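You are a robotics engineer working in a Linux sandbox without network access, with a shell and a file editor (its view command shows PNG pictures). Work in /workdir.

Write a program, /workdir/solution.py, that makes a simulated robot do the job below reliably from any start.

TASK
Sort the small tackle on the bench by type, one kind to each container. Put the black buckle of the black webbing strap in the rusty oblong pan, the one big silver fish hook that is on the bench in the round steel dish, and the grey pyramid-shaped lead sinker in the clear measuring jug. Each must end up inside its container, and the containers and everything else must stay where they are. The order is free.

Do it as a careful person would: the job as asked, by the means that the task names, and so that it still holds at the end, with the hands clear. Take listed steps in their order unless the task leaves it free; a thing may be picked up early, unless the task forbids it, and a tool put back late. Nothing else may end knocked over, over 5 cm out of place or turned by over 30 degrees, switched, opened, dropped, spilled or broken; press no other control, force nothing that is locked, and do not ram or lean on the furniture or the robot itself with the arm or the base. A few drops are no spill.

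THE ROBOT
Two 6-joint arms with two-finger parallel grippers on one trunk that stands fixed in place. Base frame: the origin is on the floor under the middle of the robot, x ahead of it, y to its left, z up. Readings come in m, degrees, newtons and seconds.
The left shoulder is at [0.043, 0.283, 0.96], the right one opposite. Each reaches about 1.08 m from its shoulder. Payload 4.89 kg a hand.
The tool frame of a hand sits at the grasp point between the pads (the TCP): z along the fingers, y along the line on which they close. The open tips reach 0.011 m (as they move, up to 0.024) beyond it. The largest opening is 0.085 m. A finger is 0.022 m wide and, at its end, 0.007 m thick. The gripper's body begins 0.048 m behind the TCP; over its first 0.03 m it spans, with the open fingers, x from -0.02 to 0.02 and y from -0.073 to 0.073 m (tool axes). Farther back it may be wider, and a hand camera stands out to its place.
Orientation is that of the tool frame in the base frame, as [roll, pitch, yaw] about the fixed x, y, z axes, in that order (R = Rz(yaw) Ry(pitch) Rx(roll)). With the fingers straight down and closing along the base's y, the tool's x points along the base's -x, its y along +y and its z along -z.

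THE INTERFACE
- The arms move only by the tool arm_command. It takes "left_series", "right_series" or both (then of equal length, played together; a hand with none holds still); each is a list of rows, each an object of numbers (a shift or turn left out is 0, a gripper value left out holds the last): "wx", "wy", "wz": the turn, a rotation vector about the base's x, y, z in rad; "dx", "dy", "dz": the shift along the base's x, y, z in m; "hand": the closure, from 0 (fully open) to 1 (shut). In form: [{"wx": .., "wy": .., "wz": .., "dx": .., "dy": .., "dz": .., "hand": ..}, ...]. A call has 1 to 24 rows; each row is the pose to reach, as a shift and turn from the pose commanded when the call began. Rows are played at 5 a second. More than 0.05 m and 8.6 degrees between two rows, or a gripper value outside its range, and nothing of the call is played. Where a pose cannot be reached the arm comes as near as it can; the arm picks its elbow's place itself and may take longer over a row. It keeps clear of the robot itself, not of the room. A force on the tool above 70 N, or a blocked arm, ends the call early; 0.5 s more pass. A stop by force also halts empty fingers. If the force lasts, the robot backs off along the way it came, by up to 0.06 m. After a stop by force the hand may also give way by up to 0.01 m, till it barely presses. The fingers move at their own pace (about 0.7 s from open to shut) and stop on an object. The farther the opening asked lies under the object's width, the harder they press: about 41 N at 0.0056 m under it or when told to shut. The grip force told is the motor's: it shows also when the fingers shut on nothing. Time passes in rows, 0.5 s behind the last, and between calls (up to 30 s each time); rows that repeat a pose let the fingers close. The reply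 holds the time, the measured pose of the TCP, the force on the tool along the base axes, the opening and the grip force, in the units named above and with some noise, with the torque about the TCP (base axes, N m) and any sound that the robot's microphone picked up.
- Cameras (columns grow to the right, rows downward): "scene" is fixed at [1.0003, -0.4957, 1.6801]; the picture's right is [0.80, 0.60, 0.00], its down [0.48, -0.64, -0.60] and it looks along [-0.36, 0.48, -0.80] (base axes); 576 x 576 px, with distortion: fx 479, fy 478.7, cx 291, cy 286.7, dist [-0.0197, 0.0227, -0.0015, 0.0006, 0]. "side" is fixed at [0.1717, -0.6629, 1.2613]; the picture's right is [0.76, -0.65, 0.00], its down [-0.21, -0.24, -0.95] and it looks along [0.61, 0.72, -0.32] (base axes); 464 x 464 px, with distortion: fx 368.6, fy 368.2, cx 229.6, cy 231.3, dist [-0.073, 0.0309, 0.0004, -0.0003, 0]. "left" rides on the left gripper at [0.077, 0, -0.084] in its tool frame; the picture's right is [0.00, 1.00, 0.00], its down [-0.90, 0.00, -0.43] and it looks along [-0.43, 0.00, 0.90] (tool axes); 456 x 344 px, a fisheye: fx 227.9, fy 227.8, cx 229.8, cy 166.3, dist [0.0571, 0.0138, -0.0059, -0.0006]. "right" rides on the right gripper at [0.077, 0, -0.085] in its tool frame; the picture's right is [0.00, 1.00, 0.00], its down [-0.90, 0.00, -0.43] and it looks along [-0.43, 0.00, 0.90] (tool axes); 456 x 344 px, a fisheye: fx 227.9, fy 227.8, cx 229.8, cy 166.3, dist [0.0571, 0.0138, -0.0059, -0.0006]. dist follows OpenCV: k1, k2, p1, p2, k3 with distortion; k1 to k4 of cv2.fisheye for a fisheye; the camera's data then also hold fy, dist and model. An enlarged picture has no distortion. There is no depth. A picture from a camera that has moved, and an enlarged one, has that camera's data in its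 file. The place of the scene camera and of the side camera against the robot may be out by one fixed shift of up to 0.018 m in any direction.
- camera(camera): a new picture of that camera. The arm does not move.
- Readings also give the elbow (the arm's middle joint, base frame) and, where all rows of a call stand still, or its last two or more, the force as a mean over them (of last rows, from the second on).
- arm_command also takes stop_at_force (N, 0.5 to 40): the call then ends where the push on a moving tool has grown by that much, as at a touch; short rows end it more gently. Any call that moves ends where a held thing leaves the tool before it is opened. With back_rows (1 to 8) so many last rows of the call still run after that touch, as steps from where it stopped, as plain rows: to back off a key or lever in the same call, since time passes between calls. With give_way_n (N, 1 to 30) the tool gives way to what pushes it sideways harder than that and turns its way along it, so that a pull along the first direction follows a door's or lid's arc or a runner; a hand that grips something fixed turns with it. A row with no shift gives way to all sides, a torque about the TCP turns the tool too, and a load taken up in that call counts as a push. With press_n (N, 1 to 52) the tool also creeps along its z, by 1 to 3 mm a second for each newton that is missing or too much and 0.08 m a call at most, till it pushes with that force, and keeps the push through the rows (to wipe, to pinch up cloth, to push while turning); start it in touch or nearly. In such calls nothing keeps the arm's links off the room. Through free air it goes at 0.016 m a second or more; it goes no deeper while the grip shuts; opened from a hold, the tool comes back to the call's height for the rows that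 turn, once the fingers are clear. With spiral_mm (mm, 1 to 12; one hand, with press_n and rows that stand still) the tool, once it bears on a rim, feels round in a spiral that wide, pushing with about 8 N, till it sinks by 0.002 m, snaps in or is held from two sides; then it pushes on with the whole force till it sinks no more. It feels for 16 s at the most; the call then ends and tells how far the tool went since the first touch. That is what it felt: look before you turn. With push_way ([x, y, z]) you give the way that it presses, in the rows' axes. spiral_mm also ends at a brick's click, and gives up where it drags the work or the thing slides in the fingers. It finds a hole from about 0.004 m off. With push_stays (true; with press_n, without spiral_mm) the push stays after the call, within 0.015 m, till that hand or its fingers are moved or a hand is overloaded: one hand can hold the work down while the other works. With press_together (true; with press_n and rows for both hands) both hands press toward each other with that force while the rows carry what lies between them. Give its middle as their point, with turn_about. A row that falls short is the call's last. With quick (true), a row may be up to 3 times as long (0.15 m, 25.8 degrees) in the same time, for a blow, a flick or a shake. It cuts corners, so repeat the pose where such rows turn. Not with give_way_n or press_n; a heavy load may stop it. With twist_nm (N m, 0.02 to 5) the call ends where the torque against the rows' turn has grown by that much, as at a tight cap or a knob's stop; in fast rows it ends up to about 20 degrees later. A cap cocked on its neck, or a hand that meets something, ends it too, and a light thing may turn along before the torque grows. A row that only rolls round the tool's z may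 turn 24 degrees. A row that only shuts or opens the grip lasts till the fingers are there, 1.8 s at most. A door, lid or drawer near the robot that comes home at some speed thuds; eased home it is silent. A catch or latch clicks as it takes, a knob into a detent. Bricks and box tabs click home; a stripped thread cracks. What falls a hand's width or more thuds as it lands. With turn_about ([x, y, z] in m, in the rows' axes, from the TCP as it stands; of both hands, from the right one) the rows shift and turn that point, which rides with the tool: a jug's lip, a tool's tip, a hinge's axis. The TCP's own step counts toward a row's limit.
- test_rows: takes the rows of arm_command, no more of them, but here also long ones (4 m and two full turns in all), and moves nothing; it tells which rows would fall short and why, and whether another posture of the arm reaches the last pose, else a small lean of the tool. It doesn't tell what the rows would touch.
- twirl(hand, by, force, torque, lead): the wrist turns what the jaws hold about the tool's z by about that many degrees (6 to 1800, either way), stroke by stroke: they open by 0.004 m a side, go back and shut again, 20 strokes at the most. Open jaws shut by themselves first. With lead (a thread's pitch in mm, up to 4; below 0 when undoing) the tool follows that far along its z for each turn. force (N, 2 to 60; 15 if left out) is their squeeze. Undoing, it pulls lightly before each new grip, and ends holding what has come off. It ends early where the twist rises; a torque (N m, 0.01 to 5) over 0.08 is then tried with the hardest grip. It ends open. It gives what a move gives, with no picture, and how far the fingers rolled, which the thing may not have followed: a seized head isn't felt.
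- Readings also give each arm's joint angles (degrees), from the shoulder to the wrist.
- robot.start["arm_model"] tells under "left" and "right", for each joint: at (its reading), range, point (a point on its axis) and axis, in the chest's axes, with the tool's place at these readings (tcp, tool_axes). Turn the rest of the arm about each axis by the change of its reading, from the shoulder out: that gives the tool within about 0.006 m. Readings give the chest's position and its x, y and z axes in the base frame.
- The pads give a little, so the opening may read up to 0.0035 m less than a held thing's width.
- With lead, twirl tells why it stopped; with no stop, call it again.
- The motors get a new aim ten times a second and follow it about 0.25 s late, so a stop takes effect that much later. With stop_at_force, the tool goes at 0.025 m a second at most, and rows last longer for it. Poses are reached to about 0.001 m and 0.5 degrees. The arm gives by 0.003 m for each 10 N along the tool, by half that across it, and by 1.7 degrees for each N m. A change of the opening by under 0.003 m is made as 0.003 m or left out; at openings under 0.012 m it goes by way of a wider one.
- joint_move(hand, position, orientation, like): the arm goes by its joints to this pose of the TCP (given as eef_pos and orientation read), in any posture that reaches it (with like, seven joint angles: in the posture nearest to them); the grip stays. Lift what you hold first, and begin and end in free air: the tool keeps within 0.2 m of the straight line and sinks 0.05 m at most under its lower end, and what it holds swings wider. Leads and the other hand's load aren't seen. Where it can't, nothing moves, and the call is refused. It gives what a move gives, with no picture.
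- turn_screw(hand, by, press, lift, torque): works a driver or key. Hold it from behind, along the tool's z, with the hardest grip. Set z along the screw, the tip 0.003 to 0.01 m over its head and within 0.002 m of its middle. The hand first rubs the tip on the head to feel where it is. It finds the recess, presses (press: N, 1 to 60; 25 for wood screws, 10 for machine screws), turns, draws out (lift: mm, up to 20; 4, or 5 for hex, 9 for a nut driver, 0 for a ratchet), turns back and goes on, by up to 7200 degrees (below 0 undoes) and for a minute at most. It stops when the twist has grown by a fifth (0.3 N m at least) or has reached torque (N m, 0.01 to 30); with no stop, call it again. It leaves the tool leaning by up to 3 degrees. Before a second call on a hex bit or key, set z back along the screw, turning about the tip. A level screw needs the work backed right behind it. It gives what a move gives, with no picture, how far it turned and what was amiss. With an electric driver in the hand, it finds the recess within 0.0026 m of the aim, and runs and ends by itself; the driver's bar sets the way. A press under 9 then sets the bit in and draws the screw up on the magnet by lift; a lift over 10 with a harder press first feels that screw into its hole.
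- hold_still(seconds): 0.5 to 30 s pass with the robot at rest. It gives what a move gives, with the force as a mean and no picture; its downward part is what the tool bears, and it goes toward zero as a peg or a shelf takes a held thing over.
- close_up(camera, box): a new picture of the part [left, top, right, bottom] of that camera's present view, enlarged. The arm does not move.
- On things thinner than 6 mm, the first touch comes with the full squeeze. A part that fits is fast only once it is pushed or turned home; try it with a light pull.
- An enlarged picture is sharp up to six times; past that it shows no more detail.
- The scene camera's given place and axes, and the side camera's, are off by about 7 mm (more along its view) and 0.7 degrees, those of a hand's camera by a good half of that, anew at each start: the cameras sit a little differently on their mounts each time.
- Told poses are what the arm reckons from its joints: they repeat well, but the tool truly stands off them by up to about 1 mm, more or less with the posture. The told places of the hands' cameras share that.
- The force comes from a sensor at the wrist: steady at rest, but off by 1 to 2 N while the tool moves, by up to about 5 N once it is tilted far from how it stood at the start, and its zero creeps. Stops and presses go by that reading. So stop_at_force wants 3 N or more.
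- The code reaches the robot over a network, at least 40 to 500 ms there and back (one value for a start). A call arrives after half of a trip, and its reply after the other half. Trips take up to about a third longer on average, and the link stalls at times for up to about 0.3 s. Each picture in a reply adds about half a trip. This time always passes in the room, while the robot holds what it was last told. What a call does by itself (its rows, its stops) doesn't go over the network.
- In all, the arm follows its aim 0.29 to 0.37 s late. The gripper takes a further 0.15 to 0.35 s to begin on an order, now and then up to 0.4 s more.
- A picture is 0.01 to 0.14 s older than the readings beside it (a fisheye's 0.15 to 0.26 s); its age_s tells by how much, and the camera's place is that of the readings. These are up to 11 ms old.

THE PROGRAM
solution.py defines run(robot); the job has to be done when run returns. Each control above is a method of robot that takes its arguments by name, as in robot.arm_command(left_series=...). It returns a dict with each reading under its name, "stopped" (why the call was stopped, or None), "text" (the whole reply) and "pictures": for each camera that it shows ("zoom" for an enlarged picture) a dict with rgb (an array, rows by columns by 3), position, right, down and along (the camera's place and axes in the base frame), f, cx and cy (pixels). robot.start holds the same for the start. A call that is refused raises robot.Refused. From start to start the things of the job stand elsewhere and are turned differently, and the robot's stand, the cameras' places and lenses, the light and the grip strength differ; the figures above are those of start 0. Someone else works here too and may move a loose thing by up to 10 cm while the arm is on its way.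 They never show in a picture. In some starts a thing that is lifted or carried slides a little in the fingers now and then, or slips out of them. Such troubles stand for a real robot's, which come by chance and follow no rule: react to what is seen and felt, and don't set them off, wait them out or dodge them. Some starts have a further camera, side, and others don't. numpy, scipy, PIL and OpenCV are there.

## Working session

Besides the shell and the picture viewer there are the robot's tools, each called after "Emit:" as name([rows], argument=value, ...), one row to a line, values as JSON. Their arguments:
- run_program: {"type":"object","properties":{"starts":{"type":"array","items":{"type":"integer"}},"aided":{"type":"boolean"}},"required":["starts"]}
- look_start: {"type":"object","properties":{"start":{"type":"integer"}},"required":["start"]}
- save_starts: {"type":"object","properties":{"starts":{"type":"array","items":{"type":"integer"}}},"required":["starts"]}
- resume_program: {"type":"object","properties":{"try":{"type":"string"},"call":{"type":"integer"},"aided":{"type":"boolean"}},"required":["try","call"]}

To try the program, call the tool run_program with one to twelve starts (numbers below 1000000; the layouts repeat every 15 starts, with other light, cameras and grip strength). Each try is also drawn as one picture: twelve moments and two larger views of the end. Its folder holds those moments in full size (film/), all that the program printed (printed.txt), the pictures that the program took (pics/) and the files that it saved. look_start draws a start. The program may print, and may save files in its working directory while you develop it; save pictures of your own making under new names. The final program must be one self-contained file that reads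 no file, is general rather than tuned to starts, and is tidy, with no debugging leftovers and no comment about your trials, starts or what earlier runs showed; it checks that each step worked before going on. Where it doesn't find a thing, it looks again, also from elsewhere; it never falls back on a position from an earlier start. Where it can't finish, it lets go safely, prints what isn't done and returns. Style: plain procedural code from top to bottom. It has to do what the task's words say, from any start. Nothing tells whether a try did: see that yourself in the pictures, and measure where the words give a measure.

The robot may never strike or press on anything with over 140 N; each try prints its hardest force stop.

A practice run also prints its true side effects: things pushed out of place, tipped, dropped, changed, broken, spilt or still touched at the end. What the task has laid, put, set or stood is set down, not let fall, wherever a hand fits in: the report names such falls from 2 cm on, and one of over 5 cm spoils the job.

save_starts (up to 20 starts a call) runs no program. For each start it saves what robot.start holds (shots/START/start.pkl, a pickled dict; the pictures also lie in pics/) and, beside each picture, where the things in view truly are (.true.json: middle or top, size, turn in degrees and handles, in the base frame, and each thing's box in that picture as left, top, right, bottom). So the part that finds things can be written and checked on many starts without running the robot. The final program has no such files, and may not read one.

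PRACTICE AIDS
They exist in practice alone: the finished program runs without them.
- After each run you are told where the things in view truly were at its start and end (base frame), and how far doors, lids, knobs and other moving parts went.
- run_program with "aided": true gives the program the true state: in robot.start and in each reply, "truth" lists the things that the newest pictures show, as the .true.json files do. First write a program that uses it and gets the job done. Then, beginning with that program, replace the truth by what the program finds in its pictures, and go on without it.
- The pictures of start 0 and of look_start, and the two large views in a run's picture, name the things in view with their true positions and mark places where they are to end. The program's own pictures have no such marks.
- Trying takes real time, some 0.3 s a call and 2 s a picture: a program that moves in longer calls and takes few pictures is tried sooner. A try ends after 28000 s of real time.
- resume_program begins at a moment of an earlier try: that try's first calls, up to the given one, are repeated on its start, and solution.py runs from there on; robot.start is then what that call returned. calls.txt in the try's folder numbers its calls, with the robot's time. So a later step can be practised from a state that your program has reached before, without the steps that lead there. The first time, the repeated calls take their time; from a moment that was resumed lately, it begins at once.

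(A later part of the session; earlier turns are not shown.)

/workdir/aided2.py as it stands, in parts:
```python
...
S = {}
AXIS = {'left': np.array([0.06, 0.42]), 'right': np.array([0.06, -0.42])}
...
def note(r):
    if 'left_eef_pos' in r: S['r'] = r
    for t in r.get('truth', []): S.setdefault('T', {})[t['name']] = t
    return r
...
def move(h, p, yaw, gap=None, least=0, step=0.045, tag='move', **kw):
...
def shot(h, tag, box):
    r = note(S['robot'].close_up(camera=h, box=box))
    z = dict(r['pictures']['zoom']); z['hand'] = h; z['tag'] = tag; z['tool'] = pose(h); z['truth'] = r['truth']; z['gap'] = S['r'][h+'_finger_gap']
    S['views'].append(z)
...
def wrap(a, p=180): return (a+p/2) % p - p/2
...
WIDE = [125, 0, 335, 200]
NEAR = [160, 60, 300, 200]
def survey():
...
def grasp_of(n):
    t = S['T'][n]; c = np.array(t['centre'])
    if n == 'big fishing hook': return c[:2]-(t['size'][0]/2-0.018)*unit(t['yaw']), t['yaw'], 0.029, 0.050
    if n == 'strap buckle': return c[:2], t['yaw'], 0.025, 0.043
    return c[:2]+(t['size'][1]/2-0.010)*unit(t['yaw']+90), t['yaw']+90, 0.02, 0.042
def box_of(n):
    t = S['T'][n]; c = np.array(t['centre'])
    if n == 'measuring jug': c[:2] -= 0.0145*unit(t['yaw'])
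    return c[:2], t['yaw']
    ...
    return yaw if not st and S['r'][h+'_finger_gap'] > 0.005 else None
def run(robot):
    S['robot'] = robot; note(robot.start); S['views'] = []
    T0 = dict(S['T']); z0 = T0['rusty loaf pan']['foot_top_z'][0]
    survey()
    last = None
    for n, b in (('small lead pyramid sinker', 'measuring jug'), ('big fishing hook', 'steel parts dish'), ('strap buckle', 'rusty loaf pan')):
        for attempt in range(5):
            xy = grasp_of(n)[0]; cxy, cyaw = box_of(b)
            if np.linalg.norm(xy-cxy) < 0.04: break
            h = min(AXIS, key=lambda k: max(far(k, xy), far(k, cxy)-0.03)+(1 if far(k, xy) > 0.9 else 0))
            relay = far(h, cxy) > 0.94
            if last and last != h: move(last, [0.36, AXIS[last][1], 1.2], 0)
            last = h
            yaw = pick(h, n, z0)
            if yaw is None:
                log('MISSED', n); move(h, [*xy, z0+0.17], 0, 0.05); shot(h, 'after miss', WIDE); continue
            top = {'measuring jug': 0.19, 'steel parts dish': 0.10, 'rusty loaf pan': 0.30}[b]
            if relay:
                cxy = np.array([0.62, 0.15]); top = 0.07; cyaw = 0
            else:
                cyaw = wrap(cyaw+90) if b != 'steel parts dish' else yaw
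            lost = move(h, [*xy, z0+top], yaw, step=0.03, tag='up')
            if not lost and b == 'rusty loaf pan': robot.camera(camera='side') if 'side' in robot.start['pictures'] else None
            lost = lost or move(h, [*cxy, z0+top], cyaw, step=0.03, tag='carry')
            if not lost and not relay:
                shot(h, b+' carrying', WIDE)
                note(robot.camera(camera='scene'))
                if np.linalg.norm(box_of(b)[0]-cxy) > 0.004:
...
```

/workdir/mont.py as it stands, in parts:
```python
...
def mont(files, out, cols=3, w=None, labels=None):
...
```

```bash
cd /workdir; tail -n +18 runs/005_start3/log.txt | sed 's/o=\[[^]]*\] //; s/ \[\]$//; s/stop=None//; s/: the force on the tool changed.*//; s/; the commanded pose.*//' | cut -c1-200 | head -75; python3 -c "
import pickle; from mont import mont
D=pickle.load(open('runs/005_start3/views.pkl','rb'))
V=D['views'][14:38]
mont([v['rgb'] for v in V],'tmp/a.png',8,220,[v['hand']+' '+v['tag'][-22:] for v in V])
"
```

```text
move left: t=56.7 p=[0.6305, 0.3827, 0.9624] F=[0.0, -1.4, 0.3] gap=0.0425 gf=0.1 
{'name': 'small lead pyramid sinker', 'centre': [0.644, 0.394, 0.804], 'size': [0.022, 0.055, 0.026], 'yaw': 132.0, 'tilt': 4, 'foot_top_z': [0.788, 0.819]}
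move left: t=59.2 p=[0.6311, 0.3824, 0.8638] F=[0.0, -0.9, 0.3] gap=0.0425 gf=0.0 
move left: t=61.0 p=[0.6315, 0.3821, 0.8232] F=[-0.4, -1.3, 1.0] gap=0.0425 gf=0.0 
touch left: t=63.2 p=[0.6308, 0.3819, 0.8152] F=[0.1, -0.8, 1.0] gap=0.0425 gf=0.1 stop=stopped in row 8 (left hand)
nudge left: t=64.3 p=[0.6308, 0.3828, 0.8183] F=[0.2, -1.1, -0.1] gap=0.0425 gf=0.1 
grip left: t=66.0 p=[0.6311, 0.3827, 0.8181] F=[0.3, -1.0, 0.1] gap=0.0215 gf=48.9 
lift left: t=68.1 p=[0.6311, 0.3826, 0.8484] F=[-0.1, -0.9, -0.7] gap=0.0215 gf=48.7 
up left: t=70.0 p=[0.6309, 0.3827, 0.8627] F=[0.1, -1.0, -1.0] gap=0.0215 gf=49.1 
carry left: t=72.9 p=[0.6198, 0.1498, 0.8629] F=[-0.1, -0.6, 0.0] gap=0.0215 gf=48.2 
down left: t=74.4 p=[0.6199, 0.1497, 0.8537] F=[0.2, -1.7, -0.3] gap=0.0215 gf=48.9 
touch left: t=78.2 p=[0.6203, 0.1497, 0.8179] F=[0.4, -0.9, 0.7] gap=0.0215 gf=48.9 stop=stopped in row 15 (left hand)
nudge left: t=79.3 p=[0.6202, 0.1497, 0.8185] F=[0.4, -0.6, -0.3] gap=0.0215 gf=49.1 
open left: t=81.0 p=[0.6202, 0.1497, 0.8186] F=[0.5, -0.9, 0.7] gap=0.0314 gf=0.0 
move left: t=84.1 p=[0.6202, 0.1499, 1.0432] F=[-0.3, -1.0, -0.4] gap=0.0314 gf=0.1 
move left: t=87.7 p=[0.3597, 0.4204, 1.2002] F=[0.9, -1.7, 0.2] gap=0.0314 gf=0.1 
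move right: t=92.0 p=[0.6192, 0.1495, 0.9626] F=[0.2, -1.1, 0.5] gap=0.0425 gf=0.0 
{'name': 'small lead pyramid sinker', 'centre': [0.637, 0.149, 0.804], 'size': [0.022, 0.055, 0.026], 'yaw': 89.0, 'tilt': 4, 'foot_top_z': [0.788, 0.819]}
move right: t=94.6 p=[0.6197, 0.1495, 0.8638] F=[0.6, -0.7, 0.3] gap=0.0425 gf=0.1 
move right: t=96.5 p=[0.6195, 0.1493, 0.8235] F=[0.2, -0.9, 0.3] gap=0.0425 gf=0.1 
touch right: t=98.8 p=[0.6191, 0.1493, 0.8165] F=[1.1, -0.6, 0.9] gap=0.0425 gf=0.0 stop=stopped in row 8 (right hand)
nudge right: t=99.8 p=[0.6192, 0.1491, 0.8193] F=[0.0, 0.4, 0.1] gap=0.0425 gf=0.1 
grip right: t=101.6 p=[0.6192, 0.1491, 0.8194] F=[0.4, -0.1, -0.1] gap=0.0215 gf=49.0 
lift right: t=103.8 p=[0.6191, 0.1487, 0.8492] F=[0.1, -0.4, 0.1] gap=0.0 gf=37.2 stop=stopped in row 6 (right hand): the held thing left the tool
MISSED small lead pyramid sinker
move right: t=106.0 p=[0.6196, 0.1489, 0.9628] F=[0.7, -0.3, -0.1] gap=0.0503 gf=0.1 
move right: t=109.4 p=[0.6293, 0.1509, 0.9636] F=[0.5, 0.0, 0.3] gap=0.0425 gf=0.1 
{'name': 'small lead pyramid sinker', 'centre': [0.635, 0.167, 0.801], 'size': [0.022, 0.055, 0.026], 'yaw': 161.0, 'tilt': 89, 'foot_top_z': [0.787, 0.815]}
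move right: t=112.0 p=[0.6294, 0.1508, 0.8627] F=[0.7, -0.6, 0.6] gap=0.0425 gf=0.0 
move right: t=114.7 p=[0.6304, 0.1508, 0.8291] F=[1.0, 0.5, 9.4] gap=0.0414 gf=1.5 
touch right: t=116.0 p=[0.6305, 0.1506, 0.8294] F=[1.1, -0.4, 2.7] gap=0.0411 gf=0.0 stop=stopped in row 3 (right hand)
nudge right: t=117.1 p=[0.6292, 0.1511, 0.833] F=[1.2, -1.1, 2.1] gap=0.0407 gf=0.1 
grip right: t=118.8 p=[0.6298, 0.1509, 0.8341] F=[0.6, -1.3, 4.5] gap=0.0 gf=32.5 
lift right: t=121.0 p=[0.6295, 0.1508, 0.8618] F=[1.2, -0.6, 0.1] gap=0.0 gf=32.1 
MISSED small lead pyramid sinker
move right: t=124.3 p=[0.6291, 0.1506, 0.9631] F=[0.6, -0.2, -0.2] gap=0.0496 gf=0.1 
move right: t=127.8 p=[0.6327, 0.1482, 0.9629] F=[0.7, 0.0, 0.1] gap=0.0425 gf=0.1 
{'name': 'small lead pyramid sinker', 'centre': [0.638, 0.165, 0.801], 'size': [0.022, 0.055, 0.026], 'yaw': 161.0, 'tilt': 89, 'foot_top_z': [0.787, 0.815]}
move right: t=130.3 p=[0.6321, 0.1488, 0.8629] F=[0.3, -0.5, 0.3] gap=0.0425 gf=0.1 
move right: t=132.0 p=[0.6324, 0.1494, 0.8294] F=[0.3, -0.5, 6.7] gap=0.0444 gf=2.1 
touch right: t=133.1 p=[0.6325, 0.1485, 0.8274] F=[0.1, -0.6, 3.8] gap=0.0337 gf=1.0 stop=stopped in row 2 (right hand)
nudge right: t=134.2 p=[0.6332, 0.1485, 0.8301] F=[1.1, -0.7, 2.3] gap=0.0425 gf=0.1 
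grip right: t=136.6 p=[0.6322, 0.1484, 0.8294] F=[0.9, -0.3, 0.4] gap=0.0 gf=26.1 
lift right: t=138.7 p=[0.632, 0.1485, 0.8597] F=[0.6, -0.4, 0.0] gap=0.0 gf=27.6 
MISSED small lead pyramid sinker
move right: t=142.1 p=[0.6323, 0.1486, 0.9626] F=[0.4, -0.6, -0.7] gap=0.05 gf=0.1 
move right: t=145.5 p=[0.6196, 0.1538, 0.9629] F=[0.4, -0.5, -0.2] gap=0.0422 gf=0.1 
{'name': 'small lead pyramid sinker', 'centre': [0.625, 0.17, 0.801], 'size': [0.022, 0.055, 0.026], 'yaw': 161.0, 'tilt': 89, 'foot_top_z': [0.787, 0.815]}
move right: t=148.1 p=[0.6193, 0.1529, 0.8628] F=[0.4, 0.3, 0.4] gap=0.0422 gf=0.0 
move right: t=149.8 p=[0.6193, 0.1544, 0.8283] F=[-0.2, 0.6, 2.8] gap=0.044 gf=2.7 
touch right: t=151.1 p=[0.6201, 0.1546, 0.8273] F=[1.3, 0.0, 3.2] gap=0.0411 gf=0.0 stop=stopped in row 2 (right hand)
nudge right: t=152.2 p=[0.6195, 0.154, 0.8303] F=[1.2, -0.9, 2.1] gap=0.0407 gf=0.0 
grip right: t=154.1 p=[0.6197, 0.1539, 0.8306] F=[0.5, -0.9, 3.1] gap=0.0 gf=32.6 
lift right: t=156.2 p=[0.6194, 0.1541, 0.8602] F=[0.3, -0.6, -0.3] gap=0.0 gf=33.0 
MISSED small lead pyramid sinker
move right: t=159.6 p=[0.619, 0.1534, 0.9626] F=[0.5, 0.0, -0.2] gap=0.0496 gf=0.0 
move right: t=164.2 p=[0.3598, -0.4193, 1.1996] F=[0.7, -0.4, 0.2] gap=0.0496 gf=0.1 
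move left: t=167.5 p=[0.5188, 0.1252, 0.9632] F=[-0.1, -1.0, 0.4] gap=0.0503 gf=0.1 
{'name': 'big fishing hook', 'centre': [0.507, 0.113, 0.795], 'size': [0.071, 0.033, 0.005], 'yaw': -133.0, 'tilt': 0, 'foot_top_z': [0.793, 0.798]}
move left: t=170.1 p=[0.5188, 0.126, 0.8628] F=[0.2, -1.6, 0.7] gap=0.0503 gf=0.0 
move left: t=171.9 p=[0.519, 0.1259, 0.8221] F=[-0.2, -1.2, 0.8] gap=0.0503 gf=0.0 
touch left: t=174.0 p=[0.5191, 0.1257, 0.8141] F=[0.1, -0.7, 1.3] gap=0.0503 gf=0.1 stop=stopped in row 7 (left hand)
nudge left: t=175.1 p=[0.5189, 0.1259, 0.8169] F=[0.2, -1.3, 0.0] gap=0.0503 gf=0.1 
grip left: t=176.8 p=[0.5189, 0.1258, 0.817] F=[0.4, -0.9, 0.6] gap=0.0285 gf=48.6 
lift left: t=178.8 p=[0.5191, 0.1259, 0.8464] F=[0.4, -1.0, 0.2] gap=0.0285 gf=48.8 
up left: t=180.8 p=[0.5187, 0.1256, 0.8935] F=[-0.1, -1.6, 0.5] gap=0.0285 gf=48.5 
carry left: t=184.2 p=[0.8009, 0.3069, 0.8928] F=[-0.2, -1.2, -0.1] gap=0.0 gf=38.7 stop=stopped in row 14 (left hand): the held thing left the tool
LOST big fishing hook
move left: t=186.7 p=[0.801, 0.3068, 1.0427] F=[-0.2, -0.8, 0.5] gap=0.0503 gf=0.1 
move left: t=189.2 p=[0.8165, 0.2607, 0.9631] F=[-0.4, -1.3, 0.6] gap=0.0503 gf=0.1 
{'name': 'big fishing hook', 'centre': [0.8, 0.266, 0.808], 'size': [0.071, 0.033, 0.005], 'yaw': 163.0, 'tilt': 180, 'foot_top_z': [0.806, 0.811]}
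move left: t=191.8 p=[0.817, 0.2611, 0.8717] F=[0.0, -1.2, 0.8] gap=0.0503 gf=0.0 
move left: t=193.5 p=[0.8172, 0.2612, 0.8354] F=[-0.7, 0.3, 7.8] gap=0.0503 gf=0.7 
touch left: t=195.0 p=[0.8169, 0.2624, 0.8352] F=[-0.6, 0.3, 3.8] gap=0.0503 gf=0.0 stop=stopped in row 4 (left hand)
nudge left: t=196.2 p=[0.8165, 0.2615, 0.8374] F=[-0.3, 1.0, 1.9] gap=0.0503 gf=0.1 
```

View /workdir/tmp/a.png

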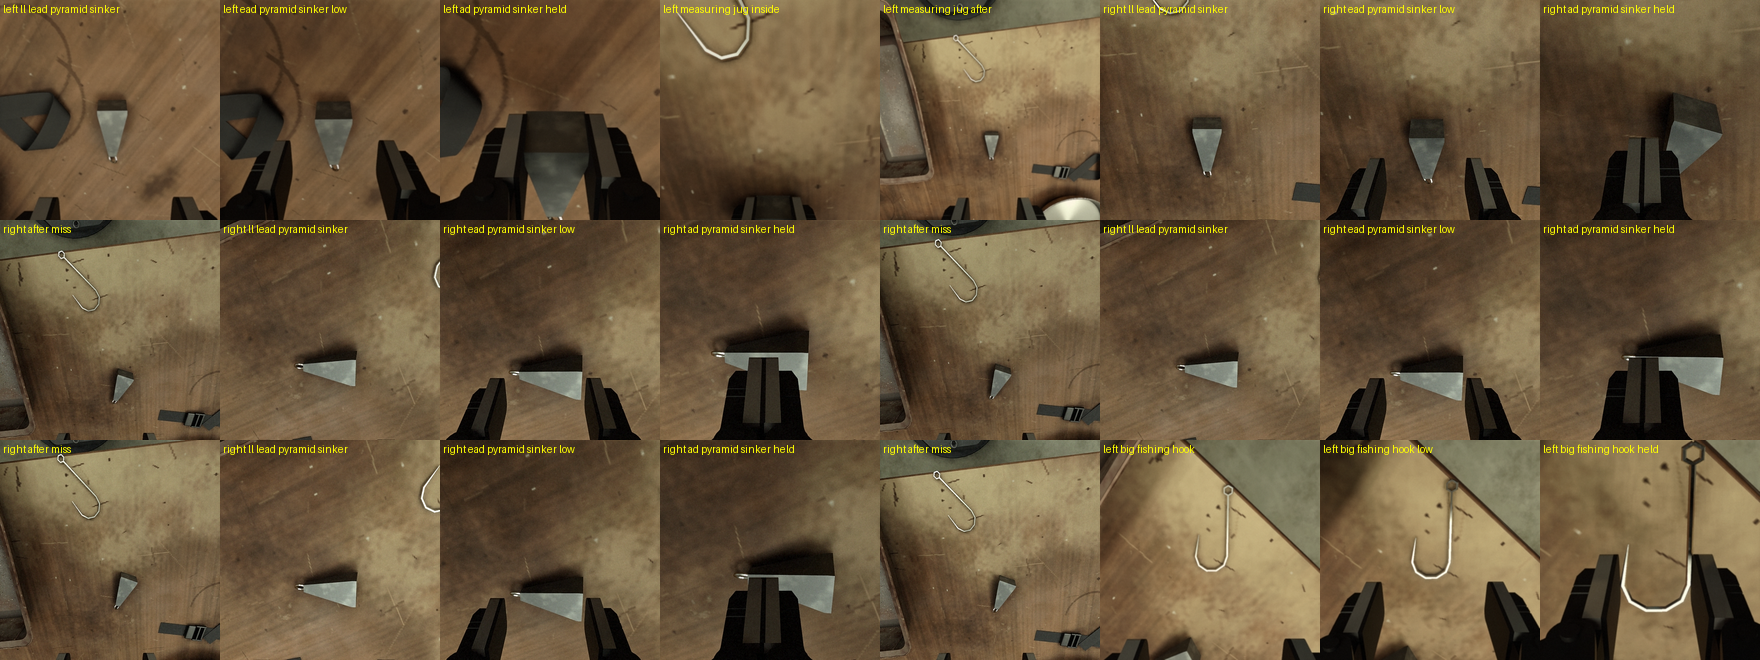

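```bash
cd /workdir; python3 -c "
import pickle; from mont import mont
V=[]
for i in (0,1,2):
    D=pickle.load(open(f'runs/005_start{i}/views.pkl','rb'))
    V+=[v for v in D['views'] if v['tag'].split()[-1] in ('carrying','inside','after') and not (v['hand']=='left' and 'jug' in v['tag'])]
mont([v['rgb'] for v in V],'tmp/a.png',9,210,[v['hand']+' '+v['tag'][-22:] for v in V])
"
python3 - <<'EOF'
s=open('/workdir/aided2.py').read()
s=s[:s.index('def run(robot):')]+'''
def run(robot):
    S['robot'] = robot; note(robot.start); S['views'] = []
    T0 = dict(S['T']); z0 = T0['rusty loaf pan']['foot_top_z'][0]
    survey()
    for h, names in (('left', ['big fishing hook', 'small lead pyramid sinker', 'strap buckle', 'steel parts dish']), ('right', ['rusty loaf pan', 'measuring jug'])):
        for n in names:
            small = n.split()[-1] in ('hook', 'sinker', 'buckle')
            xy = grasp_of(n)[0] if small else box_of(n)[0]
            for yaw in ((0, wrap(grasp_of(n)[1])) if small else (-30, 30)):
                move(h, [*xy, z0+(0.17 if small else 0.27)], yaw)
                shot(h, n, NEAR if small else WIDE)
            if n == 'measuring jug':
                move(h, [*xy, z0+0.19], 30, 0.02); shot(h, n+' carrying', [100, 0, 360, 200])
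            if n == 'steel parts dish':
                move(h, [*xy, z0+0.10], 30, 0.03); shot(h, n+' carrying', [100, 0, 360, 200])
                move(h, [*xy, z0+0.25], 30, 0.085)
        move(h, [0.36, AXIS[h][1], 1.2], 0)
    pickle.dump({'views': S['views'], 'T0': T0, 'T': S['T']}, open('views.pkl', 'wb'))
'''
open('/workdir/collect2.py','w').write(s)
EOF
cp collect2.py solution.py
```

```text
(no output)
```

View /workdir/tmp/a.png

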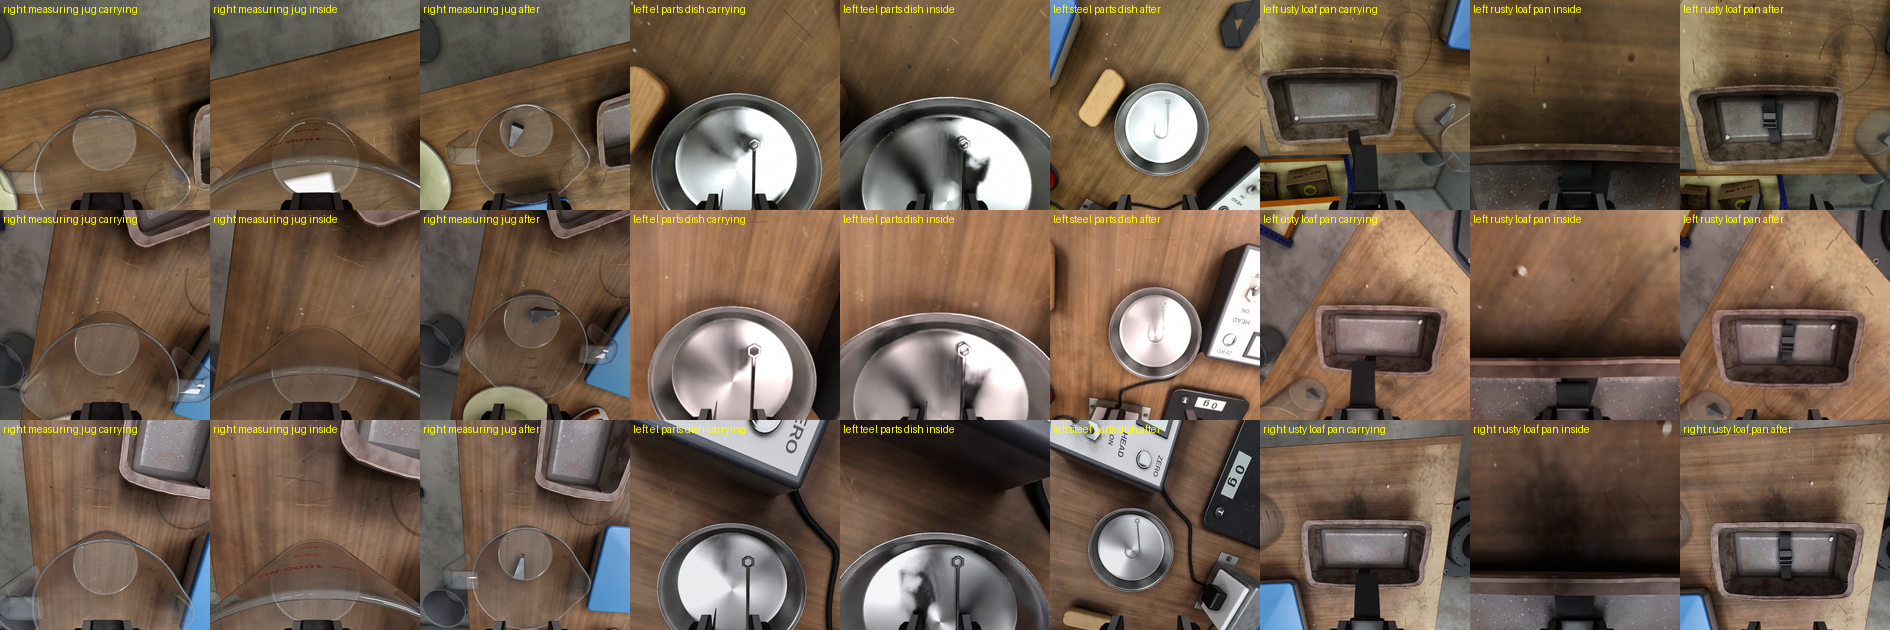

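Emit:
run_program(starts=[4,5,6,7,8,9,10,11,12,13,14,18], aided=true)

```text
start 4: the program ran to its end; ended at 101 s after 62 calls; force stops 0; side effects: none; picture: runs/006_start4/film.png
truly, at the start (base frame, m): strap buckle middle [0.625, -0.022, 0.802], turned -152.0 degrees; rusty loaf pan middle [0.564, -0.219, 0.825], turned -78.0 degrees; big fishing hook middle [0.702, 0.422, 0.799], turned 149.0 degrees; steel parts dish middle [0.933, 0.179, 0.819], turned 107.0 degrees; small lead pyramid sinker middle [0.522, 0.069, 0.807], turned 34.0 degrees; measuring jug middle [0.754, -0.364, 0.87], turned 160.0 degrees
truly, at the end (base frame, m): strap buckle middle [0.625, -0.022, 0.802], turned -152.0 degrees; rusty loaf pan middle [0.564, -0.219, 0.825], turned -78.0 degrees; big fishing hook middle [0.702, 0.422, 0.799], turned 149.0 degrees; steel parts dish middle [0.933, 0.179, 0.819], turned 107.0 degrees; small lead pyramid sinker middle [0.522, 0.069, 0.807], turned 34.0 degrees; measuring jug middle [0.754, -0.364, 0.87], turned 160.0 degrees
truly, parts that move: drive head switch turns from 0 (shut) to 48 (open) degrees: -0 at the start, -0 to -0 on the way, -0 at the end; speed dial turns from 0 (shut) to 240 (open) degrees: 0 at the start, 0 to 0 on the way, 0 at the end; take-up switch turns from 0 (shut) to 48 (open) degrees: -0 at the start, -0 to -0 on the way, -0 at the end; tool drawer slides from 0 (shut) to 320 (open) mm: 0 at the start, 0 to 0 on the way, 0 at the end; counter zero key slides from 0 (shut) to 2 (open) mm: -0 at the start, -0 to -0 on the way, -0 at the end; power switch turns from 0 (shut) to 48 (open) degrees: -0 at the start, -0 to -0 on the way, -0 at the end; degreaser bottle trigger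 turns from 0 (shut) to 20 (open) degrees: -0 at the start, -0 to -0 on the way, -0 at the end; tackle drawer slides from 0 (shut) to 320 (open) mm: 0 at the start, 0 to 0 on the way, 0 at the end

start 5: the program ran to its end; ended at 92 s after 62 calls; force stops 0; side effects: none; picture: runs/006_start5/film.png
truly, at the start (base frame, m): strap buckle middle [0.647, 0.112, 0.806], turned 156.0 degrees; rusty loaf pan middle [0.492, -0.291, 0.829], turned -87.0 degrees; big fishing hook middle [0.672, 0.181, 0.803], turned -130.0 degrees; steel parts dish middle [0.835, 0.202, 0.823], turned 90.0 degrees; small lead pyramid sinker middle [0.594, 0.288, 0.81], turned -156.0 degrees; measuring jug middle [0.747, -0.325, 0.873], turned 60.0 degrees
truly, at the end (base frame, m): strap buckle middle [0.647, 0.112, 0.806], turned 156.0 degrees; rusty loaf pan middle [0.492, -0.291, 0.829], turned -87.0 degrees; big fishing hook middle [0.672, 0.181, 0.803], turned -130.0 degrees; steel parts dish middle [0.835, 0.202, 0.823], turned 90.0 degrees; small lead pyramid sinker middle [0.594, 0.288, 0.81], turned -156.0 degrees; measuring jug middle [0.747, -0.325, 0.873], turned 60.0 degrees
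truly, parts that move: drive head switch turns from 0 (shut) to 48 (open) degrees: -0 at the start, -0 to -0 on the way, -0 at the end; speed dial turns from 0 (shut) to 240 (open) degrees: 0 at the start, 0 to 0 on the way, 0 at the end; counter zero key slides from 0 (shut) to 2 (open) mm: -0 at the start, -0 to -0 on the way, -0 at the end; take-up switch turns from 0 (shut) to 48 (open) degrees: -0 at the start, -0 to -0 on the way, -0 at the end; power switch turns from 0 (shut) to 48 (open) degrees: -0 at the start, -0 to -0 on the way, -0 at the end; tool drawer slides from 0 (shut) to 320 (open) mm: 0 at the start, 0 to 0 on the way, 0 at the end; kitchen scale tare button slides from 0 (shut) to 2 (open) mm: -0 at the start, -0 to -0 on the way, -0 at the end; degreaser bottle trigger turns from 0 (shut) to 20 (open) degrees: -0 at the start, -0 to -0 on the way, -0 at the end

start 6: the program ran to its end; ended at 114 s after 62 calls; force stops 0; side effects: none; picture: runs/006_start6/film.png
truly, at the start (base frame, m): strap buckle middle [0.483, 0.208, 0.808], turned -67.0 degrees; rusty loaf pan middle [0.523, -0.152, 0.832], turned 74.0 degrees; big fishing hook middle [0.468, 0.034, 0.805], turned -175.0 degrees; steel parts dish middle [0.862, 0.244, 0.825], turned -8.0 degrees; small lead pyramid sinker middle [0.47, 0.281, 0.812], turned -139.0 degrees; measuring jug middle [0.745, -0.256, 0.875], turned 156.0 degrees; black webbing strap middle [0.504, 0.183, 0.806], its own corners [[0.47, 0.261, 0.803], [0.454, 0.254, 0.803], [0.482, 0.19, 0.804], [0.479, 0.173, 0.804]], 88% lying open; blue tub lid middle [0.805, -0.071, 0.86], turned -94.0 degrees
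truly, at the end (base frame, m): strap buckle middle [0.483, 0.208, 0.808], turned -67.0 degrees; rusty loaf pan middle [0.523, -0.152, 0.832], turned 74.0 degrees; big fishing hook middle [0.468, 0.034, 0.805], turned -175.0 degrees; steel parts dish middle [0.862, 0.244, 0.825], turned -8.0 degrees; small lead pyramid sinker middle [0.47, 0.281, 0.812], turned -139.0 degrees; measuring jug middle [0.745, -0.256, 0.875], turned 156.0 degrees
truly, parts that move: drive head switch turns from 0 (shut) to 48 (open) degrees: -0 at the start, -0 to -0 on the way, -0 at the end; speed dial turns from 0 (shut) to 240 (open) degrees: 0 at the start, 0 to 0 on the way, 0 at the end; counter zero key slides from 0 (shut) to 2 (open) mm: -0 at the start, -0 to -0 on the way, -0 at the end; take-up switch turns from 0 (shut) to 48 (open) degrees: -0 at the start, -0 to -0 on the way, -0 at the end; tool drawer slides from 0 (shut) to 320 (open) mm: 0 at the start, 0 to 0 on the way, 0 at the end; power switch turns from 0 (shut) to 48 (open) degrees: -0 at the start, -0 to -0 on the way, -0 at the end; kitchen scale tare button slides from 0 (shut) to 2 (open) mm: -0 at the start, -0 to -0 on the way, -0 at the end; degreaser bottle trigger turns from 0 (shut) to 20 (open) degrees: -0 at the start, -0 to -0 on the way, -0 at the end

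start 7: the program ran to its end; ended at 98 s after 62 calls; force stops 0; side effects: none; picture: runs/006_start7/film.png
truly, at the start (base frame, m): strap buckle middle [0.772, 0.022, 0.812], turned 118.0 degrees; rusty loaf pan middle [0.597, 0.031, 0.836], turned -20.0 degrees; big fishing hook middle [0.58, 0.482, 0.809], turned -43.0 degrees; steel parts dish middle [0.798, 0.238, 0.827], turned 3.0 degrees; small lead pyramid sinker middle [0.663, 0.198, 0.817], turned -47.0 degrees; measuring jug middle [0.856, -0.299, 0.879], turned 5.0 degrees
truly, at the end (base frame, m): strap buckle middle [0.772, 0.022, 0.812], turned 118.0 degrees; rusty loaf pan middle [0.597, 0.031, 0.836], turned -20.0 degrees; big fishing hook middle [0.58, 0.482, 0.809], turned -43.0 degrees; steel parts dish middle [0.798, 0.238, 0.827], turned 3.0 degrees; small lead pyramid sinker middle [0.663, 0.198, 0.817], turned -47.0 degrees; measuring jug middle [0.856, -0.299, 0.879], turned 5.0 degrees
truly, parts that move: drive head switch turns from 0 (shut) to 48 (open) degrees: -0 at the start, -0 to -0 on the way, -0 at the end; speed dial turns from 0 (shut) to 240 (open) degrees: 0 at the start, 0 to 0 on the way, 0 at the end; tool drawer slides from 0 (shut) to 320 (open) mm: 0 at the start, 0 to 0 on the way, 0 at the end; counter zero key slides from 0 (shut) to 2 (open) mm: -0 at the start, -0 to -0 on the way, -0 at the end; take-up switch turns from 0 (shut) to 48 (open) degrees: -0 at the start, -0 to -0 on the way, -0 at the end; power switch turns from 0 (shut) to 48 (open) degrees: -0 at the start, -0 to -0 on the way, -0 at the end; kitchen scale tare button slides from 0 (shut) to 2 (open) mm: -0 at the start, -0 to -0 on the way, -0 at the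 end; degreaser bottle trigger turns from 0 (shut) to 20 (open) degrees: -0 at the start, -0 to -0 on the way, -0 at the end

start 8: the program ran to its end; ended at 90 s after 62 calls; force stops 0; side effects: none; picture: runs/006_start8/film.png
truly, at the start (base frame, m): strap buckle middle [0.633, 0.209, 0.803], turned -166.0 degrees; rusty loaf pan middle [0.63, 0.001, 0.828], turned -83.0 degrees; big fishing hook middle [0.649, 0.292, 0.801], turned -142.0 degrees; steel parts dish middle [0.899, 0.25, 0.82], turned -93.0 degrees; small lead pyramid sinker middle [0.761, 0.229, 0.808], turned 69.0 degrees; measuring jug middle [0.835, -0.32, 0.871], turned 96.0 degrees; black webbing strap middle [0.605, 0.193, 0.802], its own corners [[0.688, 0.214, 0.799], [0.683, 0.232, 0.799], [0.615, 0.213, 0.8], [0.598, 0.219, 0.8]], 88% lying open
truly, at the end (base frame, m): strap buckle middle [0.633, 0.209, 0.803], turned -166.0 degrees; rusty loaf pan middle [0.63, 0.001, 0.828], turned -83.0 degrees; big fishing hook middle [0.649, 0.292, 0.801], turned -142.0 degrees; steel parts dish middle [0.899, 0.25, 0.82], turned -93.0 degrees; small lead pyramid sinker middle [0.761, 0.229, 0.808], turned 69.0 degrees; measuring jug middle [0.835, -0.32, 0.871], turned 96.0 degrees
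truly, parts that move: drive head switch turns from 0 (shut) to 48 (open) degrees: -0 at the start, -0 to -0 on the way, -0 at the end; speed dial turns from 0 (shut) to 240 (open) degrees: 0 at the start, 0 to 0 on the way, 0 at the end; tool drawer slides from 0 (shut) to 320 (open) mm: 0 at the start, 0 to 0 on the way, 0 at the end; take-up switch turns from 0 (shut) to 48 (open) degrees: -0 at the start, -0 to -0 on the way, -0 at the end; counter zero key slides from 0 (shut) to 2 (open) mm: -0 at the start, -0 to -0 on the way, -0 at the end; power switch turns from 0 (shut) to 48 (open) degrees: -0 at the start, -0 to -0 on the way, -0 at the end; degreaser bottle trigger turns from 0 (shut) to 20 (open) degrees: -0 at the start, -0 to -0 on the way, -0 at the end; tackle drawer slides from 0 (shut) to 320 (open) mm: 0 at the start, 0 to 0 on the way, 0 at the end

start 9: the program ran to its end; ended at 100 s after 62 calls; force stops 0; side effects: none; picture: runs/006_start9/film.png
truly, at the start (base frame, m): strap buckle middle [0.643, 0.007, 0.812], turned -111.0 degrees; rusty loaf pan middle [0.511, -0.173, 0.835], turned 96.0 degrees; big fishing hook middle [0.531, 0.362, 0.81], turned 64.0 degrees; steel parts dish middle [0.755, 0.289, 0.828], turned 156.0 degrees; small lead pyramid sinker middle [0.465, 0.272, 0.817], turned 104.0 degrees; measuring jug middle [0.713, -0.209, 0.88], turned 175.0 degrees
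truly, at the end (base frame, m): strap buckle middle [0.643, 0.007, 0.812], turned -111.0 degrees; rusty loaf pan middle [0.511, -0.173, 0.835], turned 96.0 degrees; big fishing hook middle [0.531, 0.362, 0.81], turned 64.0 degrees; steel parts dish middle [0.755, 0.289, 0.828], turned 156.0 degrees; small lead pyramid sinker middle [0.465, 0.272, 0.817], turned 104.0 degrees; measuring jug middle [0.774, -0.256, 0.88], turned 176.0 degrees
truly, parts that move: drive head switch turns from 0 (shut) to 48 (open) degrees: -0 at the start, -0 to -0 on the way, -0 at the end; speed dial turns from 0 (shut) to 240 (open) degrees: 0 at the start, 0 to 0 on the way, 0 at the end; counter zero key slides from 0 (shut) to 2 (open) mm: -0 at the start, -0 to -0 on the way, -0 at the end; take-up switch turns from 0 (shut) to 48 (open) degrees: -0 at the start, -0 to -0 on the way, -0 at the end; tool drawer slides from 0 (shut) to 320 (open) mm: 0 at the start, 0 to 0 on the way, 0 at the end; power switch turns from 0 (shut) to 48 (open) degrees: -0 at the start, -0 to -0 on the way, -0 at the end; degreaser bottle trigger turns from 0 (shut) to 20 (open) degrees: -0 at the start, -0 to -0 on the way, -0 at the end; kitchen scale tare button slides from 0 (shut) to 2 (open) mm: -0 at the start, -0 to -0 on the way, -0 at the end

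start 10: the program ran to its end; ended at 107 s after 62 calls; force stops 0; side effects: none; picture: runs/006_start10/film.png
truly, at the start (base frame, m): strap buckle middle [0.532, 0.065, 0.799], turned 155.0 degrees; rusty loaf pan middle [0.578, -0.258, 0.823], turned -62.0 degrees; big fishing hook middle [0.6, 0.351, 0.796], turned -103.0 degrees; steel parts dish middle [0.781, 0.248, 0.815], turned 164.0 degrees; small lead pyramid sinker middle [0.542, 0.321, 0.803], turned 172.0 degrees; measuring jug middle [0.808, -0.317, 0.866], turned -20.0 degrees
truly, at the end (base frame, m): strap buckle middle [0.532, 0.065, 0.799], turned 155.0 degrees; rusty loaf pan middle [0.578, -0.258, 0.823], turned -62.0 degrees; big fishing hook middle [0.6, 0.351, 0.796], turned -103.0 degrees; steel parts dish middle [0.781, 0.248, 0.815], turned 164.0 degrees; small lead pyramid sinker middle [0.542, 0.321, 0.803], turned 172.0 degrees; measuring jug middle [0.808, -0.317, 0.866], turned -20.0 degrees
truly, parts that move: drive head switch turns from 0 (shut) to 48 (open) degrees: -0 at the start, -0 to -0 on the way, -0 at the end; speed dial turns from 0 (shut) to 240 (open) degrees: 0 at the start, 0 to 0 on the way, 0 at the end; counter zero key slides from 0 (shut) to 2 (open) mm: -0 at the start, -0 to -0 on the way, -0 at the end; take-up switch turns from 0 (shut) to 48 (open) degrees: -0 at the start, -0 to -0 on the way, -0 at the end; tool drawer slides from 0 (shut) to 320 (open) mm: 0 at the start, 0 to 0 on the way, 0 at the end; power switch turns from 0 (shut) to 48 (open) degrees: -0 at the start, -0 to -0 on the way, -0 at the end; kitchen scale tare button slides from 0 (shut) to 2 (open) mm: -0 at the start, -0 to -0 on the way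, -0 at the end; degreaser bottle trigger turns from 0 (shut) to 20 (open) degrees: -0 at the start, -0 to -0 on the way, -0 at the end

start 11: the program ran to its end; ended at 96 s after 62 calls; force stops 0; side effects: none; picture: runs/006_start11/film.png
truly, at the start (base frame, m): strap buckle middle [0.609, 0.125, 0.795], turned 166.0 degrees; rusty loaf pan middle [0.589, -0.157, 0.819], turned -84.0 degrees; big fishing hook middle [0.645, 0.262, 0.792], turned 162.0 degrees; steel parts dish middle [0.934, 0.179, 0.81], turned -6.0 degrees; small lead pyramid sinker middle [0.525, 0.08, 0.8], turned -61.0 degrees; measuring jug middle [0.774, -0.321, 0.863], turned 151.0 degrees; black webbing strap middle [0.578, 0.124, 0.793], its own corners [[0.659, 0.104, 0.791], [0.663, 0.121, 0.791], [0.599, 0.13, 0.798], [0.589, 0.145, 0.796]], 87% lying open
truly, at the end (base frame, m): strap buckle middle [0.609, 0.125, 0.795], turned 166.0 degrees; rusty loaf pan middle [0.589, -0.157, 0.819], turned -84.0 degrees; big fishing hook middle [0.645, 0.262, 0.792], turned 162.0 degrees; steel parts dish middle [0.934, 0.179, 0.81], turned -6.0 degrees; small lead pyramid sinker middle [0.525, 0.08, 0.8], turned -61.0 degrees; measuring jug middle [0.774, -0.321, 0.863], turned 151.0 degrees
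truly, parts that move: drive head switch turns from 0 (shut) to 48 (open) degrees: -0 at the start, -0 to -0 on the way, -0 at the end; speed dial turns from 0 (shut) to 240 (open) degrees: 0 at the start, 0 to 0 on the way, 0 at the end; tool drawer slides from 0 (shut) to 320 (open) mm: 0 at the start, 0 to 0 on the way, 0 at the end; take-up switch turns from 0 (shut) to 48 (open) degrees: -0 at the start, -0 to -0 on the way, -0 at the end; power switch turns from 0 (shut) to 48 (open) degrees: -0 at the start, -0 to -0 on the way, -0 at the end; counter zero key slides from 0 (shut) to 2 (open) mm: -0 at the start, -0 to -0 on the way, -0 at the end; degreaser bottle trigger turns from 0 (shut) to 20 (open) degrees: -0 at the start, -0 to -0 on the way, -0 at the end; tackle drawer slides from 0 (shut) to 320 (open) mm: 0 at the start, 0 to 0 on the way, 0 at the end

start 12: the program ran to its end; ended at 106 s after 62 calls; force stops 0; side effects: none; picture: runs/006_start12/film.png
truly, at the start (base frame, m): strap buckle middle [0.571, 0.096, 0.81], turned -9.0 degrees; rusty loaf pan middle [0.598, -0.123, 0.834], turned 161.0 degrees; big fishing hook middle [0.464, 0.041, 0.807], turned 99.0 degrees; steel parts dish middle [0.702, 0.259, 0.827], turned -162.0 degrees; small lead pyramid sinker middle [0.483, 0.227, 0.815], turned 50.0 degrees; measuring jug middle [0.85, -0.219, 0.877], turned 114.0 degrees; drive head switch middle [0.764, 0.407, 0.895], turned to -0.0 degrees (shut 0.0, open 48.0); black webbing strap middle [0.604, 0.1, 0.808], its own corners [[0.519, 0.113, 0.806], [0.517, 0.096, 0.806], [0.586, 0.085, 0.807], [0.6, 0.073, 0.807]], 88% lying open
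truly, at the end (base frame, m): strap buckle middle [0.571, 0.096, 0.81], turned -9.0 degrees; rusty loaf pan middle [0.598, -0.123, 0.834], turned 161.0 degrees; big fishing hook middle [0.464, 0.041, 0.807], turned 99.0 degrees; steel parts dish middle [0.702, 0.259, 0.827], turned -162.0 degrees; small lead pyramid sinker middle [0.483, 0.227, 0.815], turned 50.0 degrees; measuring jug middle [0.85, -0.219, 0.877], turned 114.0 degrees
truly, parts that move: drive head switch turns from 0 (shut) to 48 (open) degrees: -0 at the start, -0 to -0 on the way, -0 at the end; speed dial turns from 0 (shut) to 240 (open) degrees: 0 at the start, 0 to 0 on the way, 0 at the end; counter zero key slides from 0 (shut) to 2 (open) mm: -0 at the start, -0 to -0 on the way, -0 at the end; take-up switch turns from 0 (shut) to 48 (open) degrees: -0 at the start, -0 to -0 on the way, -0 at the end; tool drawer slides from 0 (shut) to 320 (open) mm: 0 at the start, 0 to 0 on the way, 0 at the end; power switch turns from 0 (shut) to 48 (open) degrees: -0 at the start, -0 to -0 on the way, -0 at the end; degreaser bottle trigger turns from 0 (shut) to 20 (open) degrees: -0 at the start, -0 to -0 on the way, -0 at the end; kitchen scale tare button slides from 0 (shut) to 2 (open) mm: -0 at the start, -0 to -0 on the way, -0 at the end

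start 13: the program ran to its end; ended at 101 s after 62 calls; force stops 0; side effects: none; picture: runs/006_start13/film.png
truly, at the start (base frame, m): strap buckle middle [0.6, 0.089, 0.808], turned -25.0 degrees; rusty loaf pan middle [0.623, -0.188, 0.831], turned 57.0 degrees; big fishing hook middle [0.457, 0.27, 0.805], turned 104.0 degrees; steel parts dish middle [0.714, 0.313, 0.825], turned 26.0 degrees; small lead pyramid sinker middle [0.477, 0.122, 0.812], turned -86.0 degrees; measuring jug middle [0.857, -0.271, 0.875], turned -178.0 degrees; black webbing strap middle [0.633, 0.083, 0.806], its own corners [[0.555, 0.119, 0.803], [0.548, 0.103, 0.803], [0.612, 0.074, 0.804], [0.621, 0.059, 0.804]], 88% lying open
truly, at the end (base frame, m): strap buckle middle [0.6, 0.089, 0.808], turned -25.0 degrees; rusty loaf pan middle [0.623, -0.188, 0.831], turned 57.0 degrees; big fishing hook middle [0.457, 0.27, 0.805], turned 104.0 degrees; steel parts dish middle [0.714, 0.313, 0.825], turned 26.0 degrees; small lead pyramid sinker middle [0.477, 0.122, 0.812], turned -86.0 degrees; measuring jug middle [0.857, -0.271, 0.875], turned -178.0 degrees
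truly, parts that move: drive head switch turns from 0 (shut) to 48 (open) degrees: -0 at the start, -0 to -0 on the way, -0 at the end; speed dial turns from 0 (shut) to 240 (open) degrees: 0 at the start, 0 to 0 on the way, 0 at the end; counter zero key slides from 0 (shut) to 2 (open) mm: -0 at the start, -0 to -0 on the way, -0 at the end; take-up switch turns from 0 (shut) to 48 (open) degrees: -0 at the start, -0 to -0 on the way, -0 at the end; tool drawer slides from 0 (shut) to 320 (open) mm: 0 at the start, 0 to 0 on the way, 0 at the end; power switch turns from 0 (shut) to 48 (open) degrees: -0 at the start, -0 to -0 on the way, -0 at the end; degreaser bottle trigger turns from 0 (shut) to 20 (open) degrees: -0 at the start, -0 to -0 on the way, -0 at the end; kitchen scale tare button slides from 0 (shut) to 2 (open) mm: -0 at the start, -0 to -0 on the way, -0 at the end

start 14: the program ran to its end; ended at 113 s after 62 calls; force stops 0; side effects: none; picture: runs/006_start14/film.png
truly, at the start (base frame, m): strap buckle middle [0.507, 0.098, 0.8], turned -150.0 degrees; rusty loaf pan middle [0.562, -0.182, 0.822], turned 114.0 degrees; big fishing hook middle [0.703, 0.223, 0.797], turned 14.0 degrees; steel parts dish middle [0.864, 0.32, 0.816], turned 4.0 degrees; small lead pyramid sinker middle [0.461, 0.199, 0.804], turned -22.0 degrees; measuring jug middle [0.806, -0.226, 0.867], turned 179.0 degrees
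truly, at the end (base frame, m): strap buckle middle [0.507, 0.098, 0.8], turned -150.0 degrees; rusty loaf pan middle [0.562, -0.182, 0.822], turned 114.0 degrees; big fishing hook middle [0.703, 0.223, 0.797], turned 14.0 degrees; steel parts dish middle [0.864, 0.32, 0.816], turned 4.0 degrees; small lead pyramid sinker middle [0.461, 0.199, 0.804], turned -22.0 degrees; measuring jug middle [0.806, -0.226, 0.867], turned 179.0 degrees
truly, parts that move: drive head switch turns from 0 (shut) to 48 (open) degrees: -0 at the start, -0 to -0 on the way, -0 at the end; counter zero key slides from 0 (shut) to 2 (open) mm: -0 at the start, -0 to -0 on the way, -0 at the end; speed dial turns from 0 (shut) to 240 (open) degrees: 0 at the start, 0 to 0 on the way, 0 at the end; take-up switch turns from 0 (shut) to 48 (open) degrees: -0 at the start, -0 to -0 on the way, -0 at the end; tool drawer slides from 0 (shut) to 320 (open) mm: 0 at the start, 0 to 0 on the way, 0 at the end; degreaser bottle trigger turns from 0 (shut) to 20 (open) degrees: -0 at the start, -0 to -0 on the way, -0 at the end; power switch turns from 0 (shut) to 48 (open) degrees: -0 at the start, -0 to -0 on the way, -0 at the end; kitchen scale tare button slides from 0 (shut) to 2 (open) mm: -0 at the start, -0 to -0 on the way, -0 at the end

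start 18: the program ran to its end; ended at 104 s after 62 calls; force stops 0; side effects: none; picture: runs/006_start18/film.png
truly, at the start (base frame, m): strap buckle middle [0.686, 0.28, 0.798], turned 83.0 degrees; rusty loaf pan middle [0.57, -0.01, 0.821], turned -174.0 degrees; big fishing hook middle [0.507, 0.113, 0.795], turned -133.0 degrees; steel parts dish middle [0.801, 0.307, 0.813], turned -178.0 degrees; small lead pyramid sinker middle [0.643, 0.393, 0.804], turned 132.0 degrees; measuring jug middle [0.864, -0.192, 0.866], turned -160.0 degrees
truly, at the end (base frame, m): strap buckle middle [0.686, 0.28, 0.798], turned 83.0 degrees; rusty loaf pan middle [0.57, -0.01, 0.821], turned -174.0 degrees; big fishing hook middle [0.507, 0.113, 0.795], turned -133.0 degrees; steel parts dish middle [0.801, 0.307, 0.813], turned -178.0 degrees; small lead pyramid sinker middle [0.643, 0.393, 0.804], turned 132.0 degrees; measuring jug middle [0.864, -0.192, 0.866], turned -160.0 degrees
truly, parts that move: drive head switch turns from 0 (shut) to 48 (open) degrees: -0 at the start, -0 to -0 on the way, -0 at the end; speed dial turns from 0 (shut) to 240 (open) degrees: 0 at the start, 0 to 0 on the way, 0 at the end; counter zero key slides from 0 (shut) to 2 (open) mm: -0 at the start, -0 to -0 on the way, -0 at the end; take-up switch turns from 0 (shut) to 48 (open) degrees: -0 at the start, -0 to -0 on the way, -0 at the end; tool drawer slides from 0 (shut) to 320 (open) mm: 0 at the start, 0 to 0 on the way, 0 at the end; power switch turns from 0 (shut) to 48 (open) degrees: -0 at the start, -0 to -0 on the way, -0 at the end; kitchen scale tare button slides from 0 (shut) to 2 (open) mm: -0 at the start, -0 to -0 on the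 way, -0 at the end; degreaser bottle trigger turns from 0 (shut) to 20 (open) degrees: -0 at the start, -0 to -0 on the way, -0 at the end
```

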